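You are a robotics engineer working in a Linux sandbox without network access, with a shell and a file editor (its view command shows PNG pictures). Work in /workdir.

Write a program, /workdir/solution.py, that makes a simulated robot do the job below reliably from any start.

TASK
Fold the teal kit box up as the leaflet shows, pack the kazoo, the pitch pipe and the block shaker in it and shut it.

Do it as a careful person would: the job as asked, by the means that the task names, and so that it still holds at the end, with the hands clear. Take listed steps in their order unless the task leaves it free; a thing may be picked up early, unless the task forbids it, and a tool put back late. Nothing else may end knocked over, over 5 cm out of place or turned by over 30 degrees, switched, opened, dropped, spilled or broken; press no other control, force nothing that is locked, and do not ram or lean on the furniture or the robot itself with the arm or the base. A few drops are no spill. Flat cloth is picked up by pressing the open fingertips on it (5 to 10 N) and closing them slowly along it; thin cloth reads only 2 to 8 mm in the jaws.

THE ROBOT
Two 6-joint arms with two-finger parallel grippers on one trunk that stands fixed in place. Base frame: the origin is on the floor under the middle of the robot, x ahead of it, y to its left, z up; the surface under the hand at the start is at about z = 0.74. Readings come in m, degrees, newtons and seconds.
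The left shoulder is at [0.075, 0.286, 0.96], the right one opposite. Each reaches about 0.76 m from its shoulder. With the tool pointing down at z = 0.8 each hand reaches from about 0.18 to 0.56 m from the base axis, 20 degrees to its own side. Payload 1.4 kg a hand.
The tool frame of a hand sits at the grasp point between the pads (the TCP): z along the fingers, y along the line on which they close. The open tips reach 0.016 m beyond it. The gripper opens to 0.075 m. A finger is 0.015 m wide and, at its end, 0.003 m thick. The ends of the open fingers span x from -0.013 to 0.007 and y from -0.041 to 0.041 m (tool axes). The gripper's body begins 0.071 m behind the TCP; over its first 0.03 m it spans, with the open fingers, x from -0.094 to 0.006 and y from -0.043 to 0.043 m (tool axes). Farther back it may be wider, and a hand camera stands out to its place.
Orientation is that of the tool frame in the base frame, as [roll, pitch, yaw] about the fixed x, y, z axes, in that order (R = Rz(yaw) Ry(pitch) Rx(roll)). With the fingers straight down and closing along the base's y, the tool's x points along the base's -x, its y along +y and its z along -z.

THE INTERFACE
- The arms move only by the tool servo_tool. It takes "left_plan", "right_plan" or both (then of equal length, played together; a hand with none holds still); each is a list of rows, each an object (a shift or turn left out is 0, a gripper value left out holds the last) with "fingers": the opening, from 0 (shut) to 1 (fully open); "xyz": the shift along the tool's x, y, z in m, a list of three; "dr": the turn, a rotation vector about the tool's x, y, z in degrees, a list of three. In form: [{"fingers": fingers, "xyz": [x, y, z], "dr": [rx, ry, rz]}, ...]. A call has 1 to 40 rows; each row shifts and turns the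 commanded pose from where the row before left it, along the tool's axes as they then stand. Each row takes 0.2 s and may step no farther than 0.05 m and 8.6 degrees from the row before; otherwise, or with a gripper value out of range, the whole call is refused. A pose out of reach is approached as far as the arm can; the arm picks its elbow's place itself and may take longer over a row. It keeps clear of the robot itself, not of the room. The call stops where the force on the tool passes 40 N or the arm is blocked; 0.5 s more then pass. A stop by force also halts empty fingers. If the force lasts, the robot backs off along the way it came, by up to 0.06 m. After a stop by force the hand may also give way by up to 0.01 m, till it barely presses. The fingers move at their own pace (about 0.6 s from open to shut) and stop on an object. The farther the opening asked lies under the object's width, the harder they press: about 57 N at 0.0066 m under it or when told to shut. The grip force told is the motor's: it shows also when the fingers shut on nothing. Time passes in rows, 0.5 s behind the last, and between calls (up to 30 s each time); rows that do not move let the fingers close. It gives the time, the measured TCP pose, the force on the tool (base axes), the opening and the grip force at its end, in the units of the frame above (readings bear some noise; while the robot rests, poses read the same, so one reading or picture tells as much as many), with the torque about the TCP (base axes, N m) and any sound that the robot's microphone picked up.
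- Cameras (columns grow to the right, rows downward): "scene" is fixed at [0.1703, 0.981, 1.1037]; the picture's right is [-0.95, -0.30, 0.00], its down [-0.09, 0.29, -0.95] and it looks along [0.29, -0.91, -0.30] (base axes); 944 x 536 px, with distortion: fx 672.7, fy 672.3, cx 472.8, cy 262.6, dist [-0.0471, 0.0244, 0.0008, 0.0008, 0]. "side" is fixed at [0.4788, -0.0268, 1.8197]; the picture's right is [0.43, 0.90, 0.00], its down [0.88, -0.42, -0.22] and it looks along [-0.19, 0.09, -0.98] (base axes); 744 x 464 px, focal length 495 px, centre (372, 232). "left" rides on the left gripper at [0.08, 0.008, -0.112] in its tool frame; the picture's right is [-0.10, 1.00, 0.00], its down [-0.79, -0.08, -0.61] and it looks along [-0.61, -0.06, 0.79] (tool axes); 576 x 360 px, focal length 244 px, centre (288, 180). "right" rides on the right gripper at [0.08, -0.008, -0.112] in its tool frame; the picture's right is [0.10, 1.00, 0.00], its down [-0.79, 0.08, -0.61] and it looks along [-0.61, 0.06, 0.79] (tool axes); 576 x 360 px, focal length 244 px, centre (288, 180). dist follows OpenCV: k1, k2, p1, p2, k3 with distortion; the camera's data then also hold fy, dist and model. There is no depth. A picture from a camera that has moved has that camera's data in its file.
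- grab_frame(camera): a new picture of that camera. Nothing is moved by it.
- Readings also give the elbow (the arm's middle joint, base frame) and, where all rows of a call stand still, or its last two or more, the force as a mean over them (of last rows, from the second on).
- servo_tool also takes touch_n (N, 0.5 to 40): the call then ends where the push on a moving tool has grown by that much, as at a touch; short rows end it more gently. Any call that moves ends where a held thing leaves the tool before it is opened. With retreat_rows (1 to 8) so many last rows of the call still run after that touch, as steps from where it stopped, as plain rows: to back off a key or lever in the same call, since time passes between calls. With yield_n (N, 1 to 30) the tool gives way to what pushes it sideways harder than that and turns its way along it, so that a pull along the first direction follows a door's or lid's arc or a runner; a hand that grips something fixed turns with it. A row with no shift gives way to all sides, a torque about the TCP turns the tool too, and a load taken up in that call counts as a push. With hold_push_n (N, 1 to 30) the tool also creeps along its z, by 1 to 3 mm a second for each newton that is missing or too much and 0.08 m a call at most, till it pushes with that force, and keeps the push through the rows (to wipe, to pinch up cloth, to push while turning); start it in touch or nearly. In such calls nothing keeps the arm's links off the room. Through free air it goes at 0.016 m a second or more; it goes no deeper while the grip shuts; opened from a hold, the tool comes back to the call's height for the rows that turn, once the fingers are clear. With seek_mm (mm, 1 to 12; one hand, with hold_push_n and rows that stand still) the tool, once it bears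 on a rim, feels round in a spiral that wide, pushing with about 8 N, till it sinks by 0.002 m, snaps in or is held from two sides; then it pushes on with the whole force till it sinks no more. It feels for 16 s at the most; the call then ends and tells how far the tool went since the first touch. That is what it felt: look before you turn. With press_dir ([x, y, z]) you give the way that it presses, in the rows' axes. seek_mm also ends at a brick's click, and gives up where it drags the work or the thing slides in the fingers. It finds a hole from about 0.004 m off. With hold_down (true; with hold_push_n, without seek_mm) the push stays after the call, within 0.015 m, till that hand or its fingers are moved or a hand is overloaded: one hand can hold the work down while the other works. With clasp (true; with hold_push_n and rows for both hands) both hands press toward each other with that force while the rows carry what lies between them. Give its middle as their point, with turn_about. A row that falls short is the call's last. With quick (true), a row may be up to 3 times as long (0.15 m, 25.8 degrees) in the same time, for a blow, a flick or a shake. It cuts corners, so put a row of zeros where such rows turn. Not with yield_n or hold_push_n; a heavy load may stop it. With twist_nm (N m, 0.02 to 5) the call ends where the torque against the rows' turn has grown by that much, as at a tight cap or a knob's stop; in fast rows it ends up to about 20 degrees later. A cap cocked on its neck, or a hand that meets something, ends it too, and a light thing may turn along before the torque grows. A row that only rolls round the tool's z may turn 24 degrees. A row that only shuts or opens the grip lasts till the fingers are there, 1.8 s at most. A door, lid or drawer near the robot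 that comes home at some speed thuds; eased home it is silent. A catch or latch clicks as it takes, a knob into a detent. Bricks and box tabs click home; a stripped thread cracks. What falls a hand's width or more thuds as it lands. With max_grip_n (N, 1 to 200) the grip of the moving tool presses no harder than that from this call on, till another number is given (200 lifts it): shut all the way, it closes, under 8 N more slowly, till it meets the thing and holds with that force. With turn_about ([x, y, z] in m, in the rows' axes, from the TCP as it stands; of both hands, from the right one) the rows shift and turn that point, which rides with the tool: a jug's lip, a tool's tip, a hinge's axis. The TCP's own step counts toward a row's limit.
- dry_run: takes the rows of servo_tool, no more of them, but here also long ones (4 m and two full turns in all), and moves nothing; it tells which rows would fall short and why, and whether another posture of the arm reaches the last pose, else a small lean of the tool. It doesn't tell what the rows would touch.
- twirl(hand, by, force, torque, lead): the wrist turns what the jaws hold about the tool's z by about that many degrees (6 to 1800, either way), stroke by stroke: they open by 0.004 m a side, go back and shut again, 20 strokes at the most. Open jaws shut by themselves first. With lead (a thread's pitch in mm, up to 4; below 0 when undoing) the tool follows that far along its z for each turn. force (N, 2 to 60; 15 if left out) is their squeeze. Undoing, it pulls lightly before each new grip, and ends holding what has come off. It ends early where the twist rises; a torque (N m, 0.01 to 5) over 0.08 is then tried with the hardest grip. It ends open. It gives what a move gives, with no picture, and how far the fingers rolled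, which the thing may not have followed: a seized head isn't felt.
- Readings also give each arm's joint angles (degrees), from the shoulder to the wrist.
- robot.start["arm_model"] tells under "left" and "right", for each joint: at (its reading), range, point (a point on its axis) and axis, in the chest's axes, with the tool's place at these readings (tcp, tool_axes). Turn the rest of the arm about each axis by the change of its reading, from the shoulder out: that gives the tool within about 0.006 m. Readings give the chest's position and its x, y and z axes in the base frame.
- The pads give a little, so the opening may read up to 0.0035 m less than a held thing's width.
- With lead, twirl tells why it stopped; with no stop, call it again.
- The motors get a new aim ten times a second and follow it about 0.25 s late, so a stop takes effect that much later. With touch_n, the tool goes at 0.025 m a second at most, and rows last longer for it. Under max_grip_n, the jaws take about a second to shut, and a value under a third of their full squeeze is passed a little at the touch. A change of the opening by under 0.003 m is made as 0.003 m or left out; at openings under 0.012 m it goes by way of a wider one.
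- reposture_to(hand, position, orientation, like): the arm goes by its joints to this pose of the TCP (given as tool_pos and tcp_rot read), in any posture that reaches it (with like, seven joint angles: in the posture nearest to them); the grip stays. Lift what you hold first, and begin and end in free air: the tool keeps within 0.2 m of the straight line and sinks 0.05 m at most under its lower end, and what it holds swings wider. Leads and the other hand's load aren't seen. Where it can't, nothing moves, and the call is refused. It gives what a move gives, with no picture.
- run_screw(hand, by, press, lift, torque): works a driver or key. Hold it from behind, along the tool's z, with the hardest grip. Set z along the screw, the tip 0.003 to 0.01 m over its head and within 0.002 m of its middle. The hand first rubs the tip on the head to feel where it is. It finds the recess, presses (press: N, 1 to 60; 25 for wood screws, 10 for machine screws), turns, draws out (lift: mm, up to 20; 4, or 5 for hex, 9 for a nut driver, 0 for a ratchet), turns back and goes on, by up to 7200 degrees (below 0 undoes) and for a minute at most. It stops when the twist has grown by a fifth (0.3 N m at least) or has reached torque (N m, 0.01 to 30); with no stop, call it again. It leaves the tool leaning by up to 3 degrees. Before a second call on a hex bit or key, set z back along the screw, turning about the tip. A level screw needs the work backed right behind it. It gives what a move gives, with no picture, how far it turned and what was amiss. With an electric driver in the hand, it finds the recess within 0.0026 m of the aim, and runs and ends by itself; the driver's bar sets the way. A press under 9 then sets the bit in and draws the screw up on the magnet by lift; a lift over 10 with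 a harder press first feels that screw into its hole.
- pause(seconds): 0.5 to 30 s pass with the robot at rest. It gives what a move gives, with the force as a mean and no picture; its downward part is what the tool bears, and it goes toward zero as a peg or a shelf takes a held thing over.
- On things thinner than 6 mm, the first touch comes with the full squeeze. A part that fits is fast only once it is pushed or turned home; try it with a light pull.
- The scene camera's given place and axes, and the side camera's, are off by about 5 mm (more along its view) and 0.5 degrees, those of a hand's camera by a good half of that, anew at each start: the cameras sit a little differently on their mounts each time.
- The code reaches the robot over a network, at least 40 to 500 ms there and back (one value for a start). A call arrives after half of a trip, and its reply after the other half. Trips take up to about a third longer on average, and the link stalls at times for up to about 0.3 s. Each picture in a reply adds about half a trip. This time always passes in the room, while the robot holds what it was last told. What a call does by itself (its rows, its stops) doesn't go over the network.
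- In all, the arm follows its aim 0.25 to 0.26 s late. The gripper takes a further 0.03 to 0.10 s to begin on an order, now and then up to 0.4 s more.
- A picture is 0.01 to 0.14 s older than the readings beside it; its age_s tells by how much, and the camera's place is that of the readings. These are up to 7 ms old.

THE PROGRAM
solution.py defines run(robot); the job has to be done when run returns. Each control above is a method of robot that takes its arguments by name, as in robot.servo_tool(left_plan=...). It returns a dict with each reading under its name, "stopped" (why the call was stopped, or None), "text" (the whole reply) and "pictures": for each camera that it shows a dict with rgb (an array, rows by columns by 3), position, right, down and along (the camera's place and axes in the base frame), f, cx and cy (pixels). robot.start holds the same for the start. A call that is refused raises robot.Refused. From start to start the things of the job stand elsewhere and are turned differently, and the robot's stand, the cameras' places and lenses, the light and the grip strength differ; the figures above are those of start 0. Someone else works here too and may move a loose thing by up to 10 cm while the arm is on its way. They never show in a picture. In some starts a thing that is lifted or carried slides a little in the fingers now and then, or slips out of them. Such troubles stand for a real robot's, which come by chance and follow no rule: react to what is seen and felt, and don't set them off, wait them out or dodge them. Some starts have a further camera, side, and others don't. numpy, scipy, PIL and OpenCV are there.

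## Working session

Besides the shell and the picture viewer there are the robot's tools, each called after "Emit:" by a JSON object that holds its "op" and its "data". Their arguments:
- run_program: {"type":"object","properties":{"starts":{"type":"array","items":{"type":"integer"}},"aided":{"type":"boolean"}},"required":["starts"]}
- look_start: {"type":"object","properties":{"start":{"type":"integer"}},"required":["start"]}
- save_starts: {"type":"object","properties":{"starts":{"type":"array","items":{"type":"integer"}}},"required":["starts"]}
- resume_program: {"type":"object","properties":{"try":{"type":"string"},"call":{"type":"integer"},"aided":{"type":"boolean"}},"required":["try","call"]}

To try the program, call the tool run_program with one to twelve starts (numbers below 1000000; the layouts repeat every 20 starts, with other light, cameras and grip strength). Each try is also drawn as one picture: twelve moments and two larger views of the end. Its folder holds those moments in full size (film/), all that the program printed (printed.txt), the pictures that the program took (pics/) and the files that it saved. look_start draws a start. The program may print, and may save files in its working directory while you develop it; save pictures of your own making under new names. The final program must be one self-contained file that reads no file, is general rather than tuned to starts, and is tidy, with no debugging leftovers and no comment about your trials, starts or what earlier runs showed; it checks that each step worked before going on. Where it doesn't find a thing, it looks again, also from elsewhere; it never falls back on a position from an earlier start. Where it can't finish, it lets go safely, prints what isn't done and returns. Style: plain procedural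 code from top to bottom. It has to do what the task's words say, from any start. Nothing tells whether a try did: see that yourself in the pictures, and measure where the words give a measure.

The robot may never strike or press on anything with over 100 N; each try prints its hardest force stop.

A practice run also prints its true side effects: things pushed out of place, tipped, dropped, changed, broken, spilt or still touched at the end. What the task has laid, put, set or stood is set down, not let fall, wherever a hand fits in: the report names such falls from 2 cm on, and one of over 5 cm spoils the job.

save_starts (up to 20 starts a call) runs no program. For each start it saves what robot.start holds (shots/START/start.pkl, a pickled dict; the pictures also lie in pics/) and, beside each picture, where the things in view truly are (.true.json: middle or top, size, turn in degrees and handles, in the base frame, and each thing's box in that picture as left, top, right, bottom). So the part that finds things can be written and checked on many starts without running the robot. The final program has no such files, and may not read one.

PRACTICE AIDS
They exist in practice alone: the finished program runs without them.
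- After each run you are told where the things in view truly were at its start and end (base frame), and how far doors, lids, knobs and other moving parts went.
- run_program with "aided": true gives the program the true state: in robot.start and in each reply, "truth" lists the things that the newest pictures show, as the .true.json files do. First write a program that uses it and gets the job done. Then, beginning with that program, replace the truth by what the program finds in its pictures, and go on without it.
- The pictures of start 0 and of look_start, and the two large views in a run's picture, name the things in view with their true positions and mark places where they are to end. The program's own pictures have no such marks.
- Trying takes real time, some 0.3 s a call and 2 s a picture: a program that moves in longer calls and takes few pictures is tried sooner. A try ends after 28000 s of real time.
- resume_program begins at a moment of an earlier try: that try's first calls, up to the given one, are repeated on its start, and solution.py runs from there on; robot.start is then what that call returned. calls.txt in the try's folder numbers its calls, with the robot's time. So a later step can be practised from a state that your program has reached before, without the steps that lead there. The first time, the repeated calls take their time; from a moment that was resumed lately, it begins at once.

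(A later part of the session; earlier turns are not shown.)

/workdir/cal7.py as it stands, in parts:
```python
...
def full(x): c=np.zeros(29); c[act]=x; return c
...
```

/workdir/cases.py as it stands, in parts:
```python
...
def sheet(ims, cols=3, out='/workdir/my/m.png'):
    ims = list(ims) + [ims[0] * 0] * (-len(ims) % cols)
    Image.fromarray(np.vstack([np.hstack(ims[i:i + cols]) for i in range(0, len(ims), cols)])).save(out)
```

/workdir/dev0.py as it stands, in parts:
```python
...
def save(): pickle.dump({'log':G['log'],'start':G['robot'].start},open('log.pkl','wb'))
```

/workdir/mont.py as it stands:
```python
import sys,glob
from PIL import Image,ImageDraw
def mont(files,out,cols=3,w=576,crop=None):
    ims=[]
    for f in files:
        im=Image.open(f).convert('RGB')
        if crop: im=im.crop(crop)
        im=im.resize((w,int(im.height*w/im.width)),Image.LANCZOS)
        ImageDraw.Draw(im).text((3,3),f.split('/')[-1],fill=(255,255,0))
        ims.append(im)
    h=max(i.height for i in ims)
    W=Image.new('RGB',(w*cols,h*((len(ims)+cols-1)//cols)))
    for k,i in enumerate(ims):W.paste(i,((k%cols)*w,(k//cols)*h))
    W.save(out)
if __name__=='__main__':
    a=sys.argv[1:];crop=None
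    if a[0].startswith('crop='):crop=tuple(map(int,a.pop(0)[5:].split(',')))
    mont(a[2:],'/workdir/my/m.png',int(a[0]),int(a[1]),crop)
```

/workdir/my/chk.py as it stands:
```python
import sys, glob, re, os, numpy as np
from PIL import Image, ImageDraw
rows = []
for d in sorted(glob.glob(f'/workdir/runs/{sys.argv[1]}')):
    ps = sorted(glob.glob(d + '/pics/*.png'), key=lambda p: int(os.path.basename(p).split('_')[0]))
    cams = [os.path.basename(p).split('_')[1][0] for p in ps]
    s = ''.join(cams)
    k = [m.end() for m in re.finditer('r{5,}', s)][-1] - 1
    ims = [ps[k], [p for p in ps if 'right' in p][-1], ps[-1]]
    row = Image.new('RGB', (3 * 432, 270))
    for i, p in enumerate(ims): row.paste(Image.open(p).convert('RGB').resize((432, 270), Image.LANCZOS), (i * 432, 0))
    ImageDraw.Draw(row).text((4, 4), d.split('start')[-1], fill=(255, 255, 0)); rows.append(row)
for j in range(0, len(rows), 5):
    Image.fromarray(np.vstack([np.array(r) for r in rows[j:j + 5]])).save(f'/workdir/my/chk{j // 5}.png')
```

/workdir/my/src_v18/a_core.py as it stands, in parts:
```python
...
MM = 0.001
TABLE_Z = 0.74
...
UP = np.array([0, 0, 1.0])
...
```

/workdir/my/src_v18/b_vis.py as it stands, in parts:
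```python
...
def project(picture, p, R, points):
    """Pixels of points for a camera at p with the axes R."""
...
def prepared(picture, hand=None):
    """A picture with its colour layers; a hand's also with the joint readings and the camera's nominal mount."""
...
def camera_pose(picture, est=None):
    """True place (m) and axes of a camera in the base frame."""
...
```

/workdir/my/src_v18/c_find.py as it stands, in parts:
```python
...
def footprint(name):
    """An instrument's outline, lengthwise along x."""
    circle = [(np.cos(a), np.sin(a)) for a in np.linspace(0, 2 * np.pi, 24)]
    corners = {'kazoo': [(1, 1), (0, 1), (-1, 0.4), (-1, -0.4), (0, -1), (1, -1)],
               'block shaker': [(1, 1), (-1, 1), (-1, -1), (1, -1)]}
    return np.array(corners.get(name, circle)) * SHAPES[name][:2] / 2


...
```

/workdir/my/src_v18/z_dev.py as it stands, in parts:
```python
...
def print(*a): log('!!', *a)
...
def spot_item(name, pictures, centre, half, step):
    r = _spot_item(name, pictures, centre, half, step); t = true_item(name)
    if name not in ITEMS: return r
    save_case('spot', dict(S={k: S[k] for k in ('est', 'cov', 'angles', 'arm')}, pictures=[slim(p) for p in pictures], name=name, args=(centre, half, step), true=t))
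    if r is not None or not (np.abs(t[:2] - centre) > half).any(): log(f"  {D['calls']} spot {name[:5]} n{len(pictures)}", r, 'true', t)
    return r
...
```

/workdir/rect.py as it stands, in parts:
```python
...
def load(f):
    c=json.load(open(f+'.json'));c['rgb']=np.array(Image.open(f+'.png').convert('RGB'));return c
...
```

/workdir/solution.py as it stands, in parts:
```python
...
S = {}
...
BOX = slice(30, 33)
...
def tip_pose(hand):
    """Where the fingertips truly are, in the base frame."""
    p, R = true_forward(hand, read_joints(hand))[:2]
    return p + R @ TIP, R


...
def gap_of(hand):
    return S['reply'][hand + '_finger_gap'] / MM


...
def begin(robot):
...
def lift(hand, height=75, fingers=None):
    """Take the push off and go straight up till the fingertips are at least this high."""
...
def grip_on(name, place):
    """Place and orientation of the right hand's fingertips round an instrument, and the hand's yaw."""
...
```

```bash
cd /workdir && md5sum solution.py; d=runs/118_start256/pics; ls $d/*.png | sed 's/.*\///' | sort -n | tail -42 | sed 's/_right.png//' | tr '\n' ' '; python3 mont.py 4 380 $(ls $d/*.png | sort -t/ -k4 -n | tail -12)
```

```text
ad01a5340aa965d15e26340ae23b3ffe  solution.py
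1194 1196 1198 1201 1204 1216 1219 1221 1223 1225 1228 1231 1234 1236 1238 1240 1243 1246 1249 1251 1253 1255 1258 1261 1264 1266 1268 1270 1273 1276 1279 1281 1283 1285 1288 1292 1295 1297 1299 1301 1304 1307 
```

View /workdir/my/m.png

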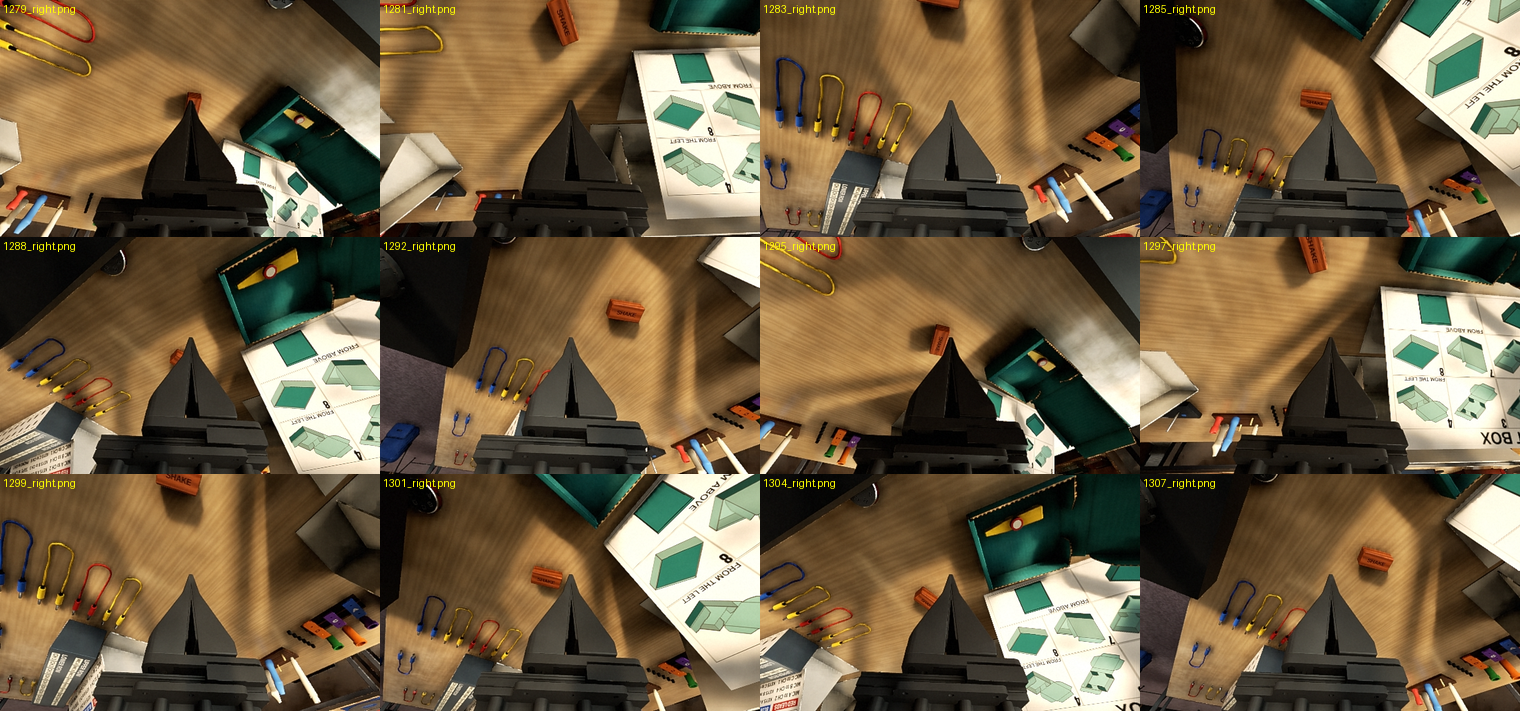

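```bash
cd /workdir && python3 - <<'E'
import glob, os, json, numpy as np
ps = sorted(glob.glob('runs/118_start256/pics/*right.png'), key=lambda p:int(os.path.basename(p).split('_')[0]))
for p in ps:
    j=json.load(open(p[:-3]+'json')); n=int(os.path.basename(p).split('_')[0])
    if 560<n<900 and j['position'][2]<1.0: print(n, np.round(j['position'],3).tolist(), np.round(j['along'],2).tolist())
E
```

```text
667 [0.352, -0.092, 0.96] [0.01, 0.72, -0.7]
675 [0.228, -0.31, 0.94] [0.54, 0.41, -0.73]
700 [0.219, -0.304, 0.939] [0.57, 0.36, -0.74]
725 [0.213, -0.242, 0.93] [0.73, 0.23, -0.65]
733 [0.31, -0.177, 0.905] [0.0, 0.79, -0.61]
741 [0.354, -0.096, 0.962] [0.0, 0.71, -0.7]
748 [0.142, -0.142, 0.953] [0.56, 0.04, -0.83]
774 [0.139, -0.138, 0.952] [0.55, 0.03, -0.84]
790 [0.353, -0.095, 0.961] [0.0, 0.71, -0.7]
797 [0.14, -0.141, 0.952] [0.56, 0.04, -0.83]
863 [0.499, -0.177, 0.834] [0.95, 0.29, -0.12]
884 [0.493, -0.116, 0.836] [0.99, 0.03, -0.12]
894 [0.354, -0.093, 0.959] [-0.0, 0.71, -0.7]
```

```bash
cd /workdir && d=runs/118_start256/pics; python3 mont.py 3 480 $d/748_right.png $d/774_right.png $d/797_right.png $d/863_right.png $d/884_right.png
```

```text
(no output)
```

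View /workdir/my/m.png

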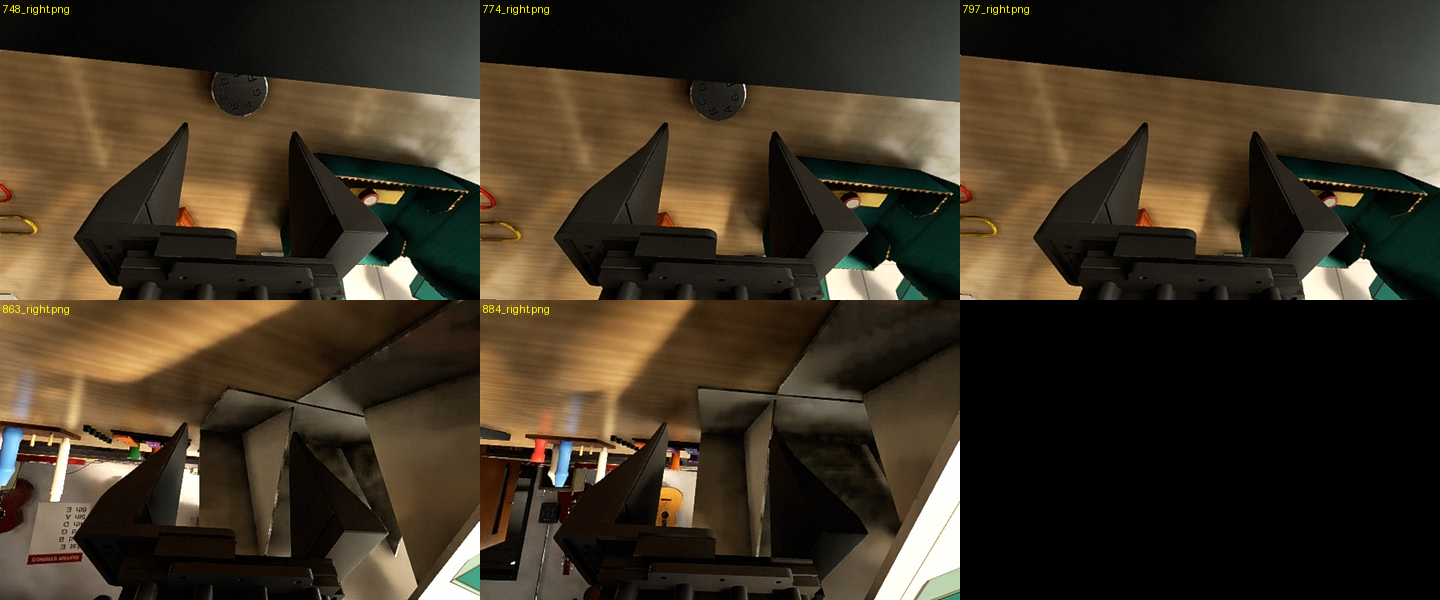

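```bash
cd /workdir && python3 - <<'E'
exec(open('/workdir/cases.py').read())
import json
ims=[]
for f in ('118_start256/pics/748','118_start256/pics/774','116_start236/pics/727'):
    j=json.load(open(f'runs/{f}_right.json')); j['rgb']=np.array(Image.open(f'runs/{f}_right.png').convert('RGB'))
    p=prepared(j); r=spot_item('pitch pipe',[p],np.array([200,-140.]),150,1.5); print(f, r)
    pts=np.c_[footprint('pitch pipe')+r[:2], np.full(24,17)]*MM+TABLE_Z*UP
    im=cv2.resize(j['rgb'],None,fx=2,fy=2); cv2.polylines(im,[((project(p,*camera_pose(p),pts)+.5)*2).astype(np.int32)],True,(255,0,0))
    ims.append(im[120:340,440:720])
sheet(ims)
E
awk '$1>=690 && $1<=765 && $4!="dry_run" {printf "%s:%s:%s ", $1, $2, substr($4,1,4)}' runs/118_start256/calls.txt; ls runs/118_start256/pics/*.png | sed 's/.*\///' | awk -F_ '$1<=774' | wc -l; ls runs/118_start256/pics/000*png | wc -l
```

```text
118_start256/pics/748 [ 205.  -136.5    0. ]
118_start256/pics/774 [ 203.5 -136.5    0. ]
116_start236/pics/727 [ 199.  -136.5    0. ]
690:1808.3:grab 691:1811.3:serv 692:1811.7:grab 693:1814.8:serv 694:1815.2:grab 696:1819.0:serv 697:1819.4:grab 699:1823.1:serv 700:1823.6:grab 701:1825.5:serv 703:1827.0:serv 709:1833.2:serv 710:1833.5:grab 711:1835.0:serv 712:1836.5:serv 713:1838.7:serv 714:1844.2:serv 715:1845.3:serv 716:1846.5:serv 718:1849.5:serv 719:1855.2:serv 720:1856.3:serv 722:1857.8:serv 723:1858.8:serv 724:1859.9:serv 725:1866.7:serv 726:1867.1:grab 732:1876.5:serv 733:1876.8:grab 735:1882.2:serv 736:1882.5:grab 737:1887.3:serv 738:1887.7:grab 739:1890.6:serv 740:1891.0:grab 741:1894.1:serv 742:1894.5:grab 744:1898.0:serv 745:1898.4:grab 747:1902.1:serv 748:1902.5:grab 750:1907.3:serv 751:1907.7:grab 752:1912.4:serv 753:1912.9:grab 754:1916.2:serv 755:1916.6:grab 756:1919.9:serv 757:1920.3:grab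 759:1924.0:serv 760:1924.4:grab 762:1928.0:serv 763:1928.4:grab 765:1933.9:serv 94
4
```

View /workdir/my/m.png

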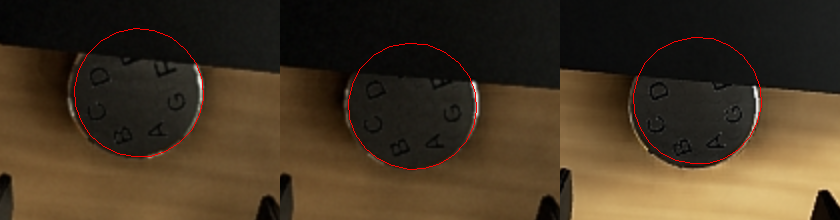

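```bash
cd /workdir && cat my/final_v18.py - > solution.py <<'E'

_run = run
def run(robot):
    if robot.start['time'] < 1:
        return _run(robot)
    def pipe():
        r = robot.grab_frame(camera='right'); s = robot.grab_frame(camera='scene')
        return [t['centre'] for q in (r, s) for t in q.get('truth') or [] if t['name'] == 'pitch pipe']
    begin(robot)
    print('gap', gap_of('right'), 'tip', tip_pose('right')[0].round(3), 'pipe', pipe())
    lift('right', 120)
    for x in (190, 180, 170, 157):
        S['est'][BOX] = 360, 45, 0
        try:
            p, R, yaw = grip_on('pitch pipe', np.array([x, -190., 0])); print(x, 'grip', round(yaw), R[:, 2].round(2))
        except Failed as why:
            print(x, why); break
E
python3 -c "import solution"
```

```text
(no output)
```

Emit:
{"op": "resume_program", "data": {"try": "118_start256", "call": 713, "aided": true}}

```text
start 256: the program ran to its end; ended at 1879 s after 93 calls; force stops 0; side effects: none; picture: runs/119_start256/film.png
truly, at the start (base frame, m): teal kit box middle [0.302, 0.129, 0.741], turned 3.0 degrees; kazoo middle [0.296, -0.254, 0.753], turned 32.0 degrees; teal kit box inside top [0.302, 0.131, 0.743], turned 3.0 degrees; pitch pipe middle [0.2, -0.14, 0.749], turned -154.0 degrees; block shaker middle [0.425, -0.207, 0.755], turned 19.0 degrees; teal kit box front wall middle [0.308, 0.02, 0.741], turned to -0.0 degrees (shut 90.0, open 0.0); teal kit box wall top middle [0.309, -0.006, 0.741], turned to -0.0 degrees (shut 90.0, open 0.0); teal kit box right side middle [0.406, 0.135, 0.741], turned to 0.0 degrees (shut 90.0, open 0.0); teal kit box right front ear middle [0.412, 0.023, 0.741], turned to -0.0 degrees (shut 90.0, open 0.0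); teal kit box inner wall middle [0.311, -0.031, 0.741], turned to 0.0 degrees (shut 90.0, open 0.0); teal kit box left side middle [0.198, 0.123, 0.741], turned to 0.0 degrees (shut 90.0, open 0.0); teal kit box left front ear middle [0.204, 0.012, 0.741], turned to -0.0 degrees (shut 90.0, open 0.0); teal kit box back wall middle [0.296, 0.238, 0.741], turned to -0.0 degrees (shut 90.0, open 0.0); teal kit box right back ear middle [0.4, 0.243, 0.741], turned to 0.0 degrees (shut 90.0, open 0.0); leaflet middle [0.566, 0.144, 0.873], turned -85.0 degrees; teal kit box left back ear middle [0.192, 0.232, 0.741], turned to 0.0 degrees (shut 90.0, open 0.0)
truly, at the end (base frame, m): teal kit box middle [0.36, 0.045, 0.741], turned -3.0 degrees; kazoo middle [0.323, 0.038, 0.756], turned 88.0 degrees; teal kit box inside top [0.36, 0.046, 0.743], turned -3.0 degrees; pitch pipe middle [0.157, -0.19, 0.749], turned -152.0 degrees; block shaker middle [0.425, -0.207, 0.755], turned 19.0 degrees; teal kit box lid flap middle [0.374, 0.296, 0.886], turned to 53.3 degrees (shut 90.0, open 0.0); teal kit box left front ear middle [0.302, -0.036, 0.765], turned to 89.6 degrees (shut 90.0, open 0.0); teal kit box wall top middle [0.355, -0.039, 0.787], turned to 81.5 degrees (shut 90.0, open 0.0); teal kit box front wall middle [0.355, -0.042, 0.764], turned to 89.4 degrees (shut 90.0, open 0.0); teal kit box inner wall middle [0.356, -0.035, 0.765], turned to 97.5 degrees (shut 90.0, open 0.0); teal kit box left side middle [0.278, 0.049, 0.764], turned to 88.7 degrees (shut 90.0, open 0.0); teal kit box left lid wing middle [0.294, 0.228, 0.834], turned to 92.2 degrees (shut 90.0, open 0.0); teal kit box right front ear middle [0.409, -0.042, 0.765], turned to 89.6 degrees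 (shut 90.0, open 0.0); teal kit box lid middle [0.371, 0.232, 0.818], turned to -0.0 degrees (shut 90.0, open 0.0); teal kit box right lid wing middle [0.447, 0.219, 0.834], turned to 88.9 degrees (shut 90.0, open 0.0); teal kit box left back ear middle [0.308, 0.133, 0.764], turned to 85.3 degrees (shut 90.0, open 0.0)
truly, parts that move: teal kit box front wall turns from 90 (shut) to 0 (open) degrees: -0 at the start, -0.1 to 90.7 on the way, 89.4 at the end; teal kit box wall top turns from 90 (shut) to 0 (open) degrees: -0 at the start, -1.6 to 81.8 on the way, 81.5 at the end; teal kit box right side turns from 90 (shut) to 0 (open) degrees: 0 at the start, 0 to 133.1 on the way, 88.9 at the end; teal kit box right front ear turns from 90 (shut) to 0 (open) degrees: -0 at the start, -0 to 146.7 on the way, 89.6 at the end; teal kit box inner wall turns from 90 (shut) to 0 (open) degrees: 0 at the start, 0 to 134.4 on the way, 97.5 at the end; teal kit box left side turns from 90 (shut) to 0 (open) degrees: 0 at the start, 0 to 134.6 on the way, 88.7 at the end; teal kit box left front ear turns from 90 (shut) to 0 (open) degrees: -0 at the start, -0.8 to 144.7 on the way, 89.6 at the end; teal kit box back wall turns from 90 (shut) to 0 (open) degrees: -0 at the start, -0.1 to 80.9 on the way, 37.4 at the end
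gap 74.5 tip [ 0.2   -0.139  0.742] pipe [[0.157, -0.19, 0.749], [0.157, -0.19, 0.749]]
190 grip 0 [-0.34  0.   -0.94]
180 the pitch pipe is out of reach
```

```bash
cd /workdir && cp solution.py my/probe256.py; cp my/final_v18.py solution.py && md5sum solution.py && ls runs | tail -2
```

```text
ad01a5340aa965d15e26340ae23b3ffe  solution.py
118_start265
119_start256
```

```bash
cd /workdir; python3 my/chk.py '118_start2[56][0-57-9]' && python3 - <<'E'
import numpy as np
from PIL import Image
Image.fromarray(np.hstack([np.array(Image.open(f'my/chk{i}.png')) for i in range(2)])).resize((1728,900),Image.LANCZOS).save('my/chk.png')
E
cmp solution.py runs/118_start259/solution.py && echo "same file as tried"; grep -n -i "truth\|# DEV\|open(\|pickle\|imwrite" solution.py; grep -n "^import\|^from" solution.py
```

```text
same file as tried
6:import re
7:from contextlib import suppress
8:from itertools import product
10:import cv2
11:import numpy as np
12:from scipy.ndimage import map_coordinates
13:from scipy.spatial.transform import Rotation
```

View /workdir/my/chk.png

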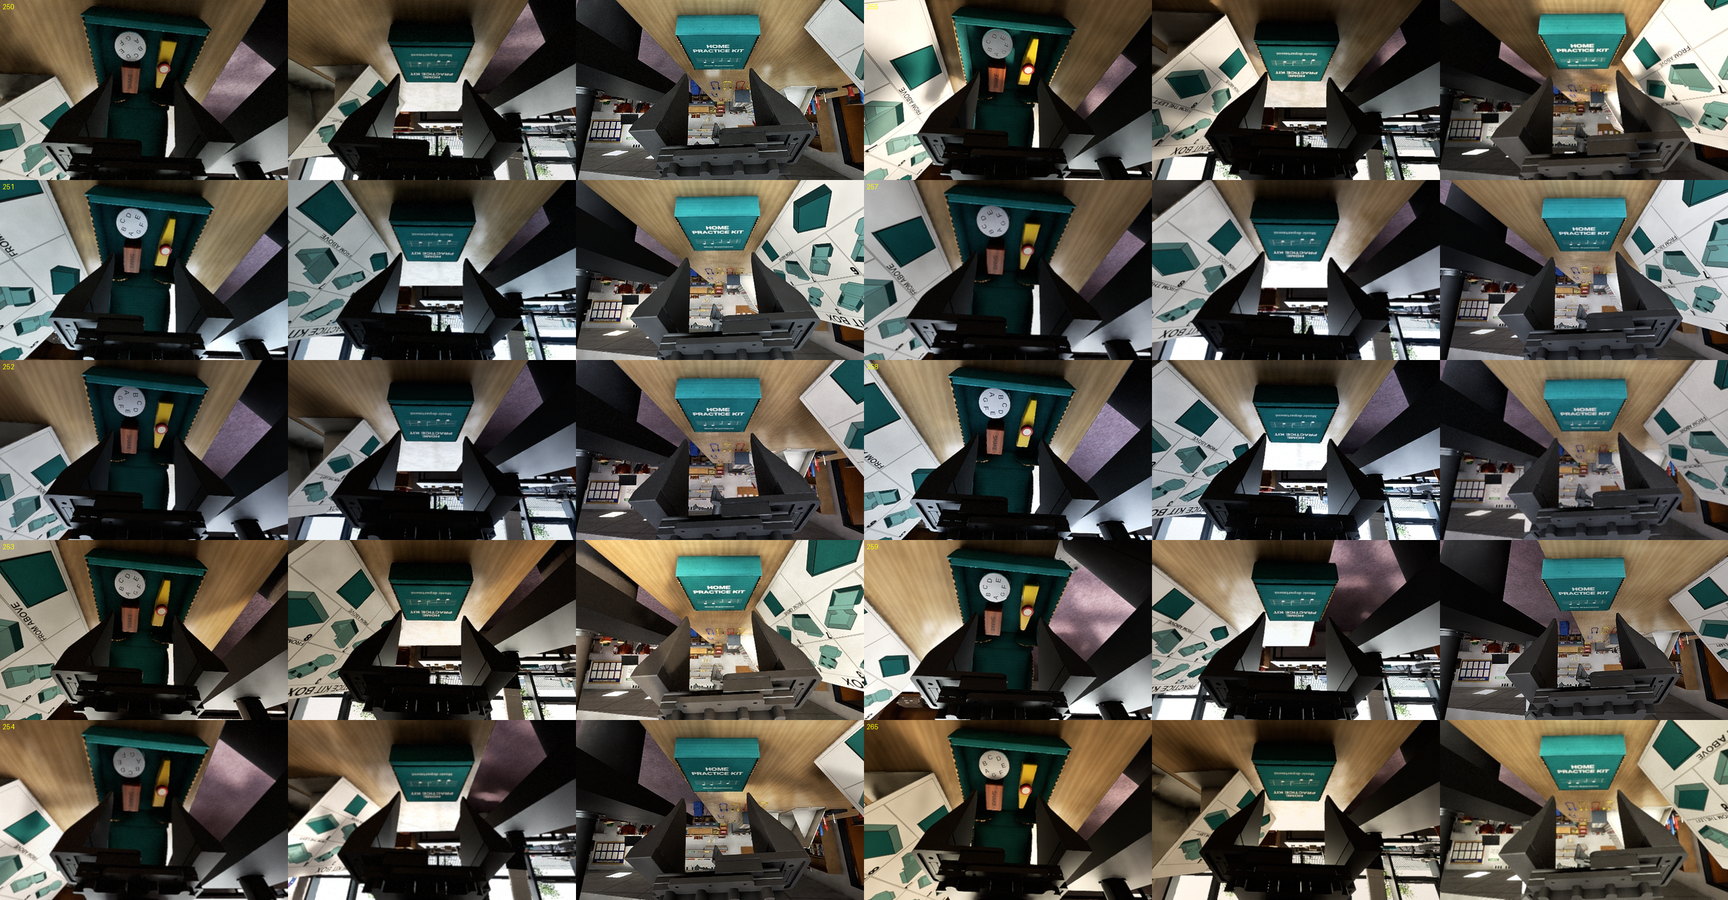

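```bash
cd /workdir && md5sum solution.py my/final_v18.py && python -m py_compile solution.py && wc -l solution.py && grep -nE "truth|open\(|pickle|imwrite|\.save\(|np\.load" solution.py | head
```

```text
ad01a5340aa965d15e26340ae23b3ffe  solution.py
ad01a5340aa965d15e26340ae23b3ffe  my/final_v18.py
1778 solution.py
```

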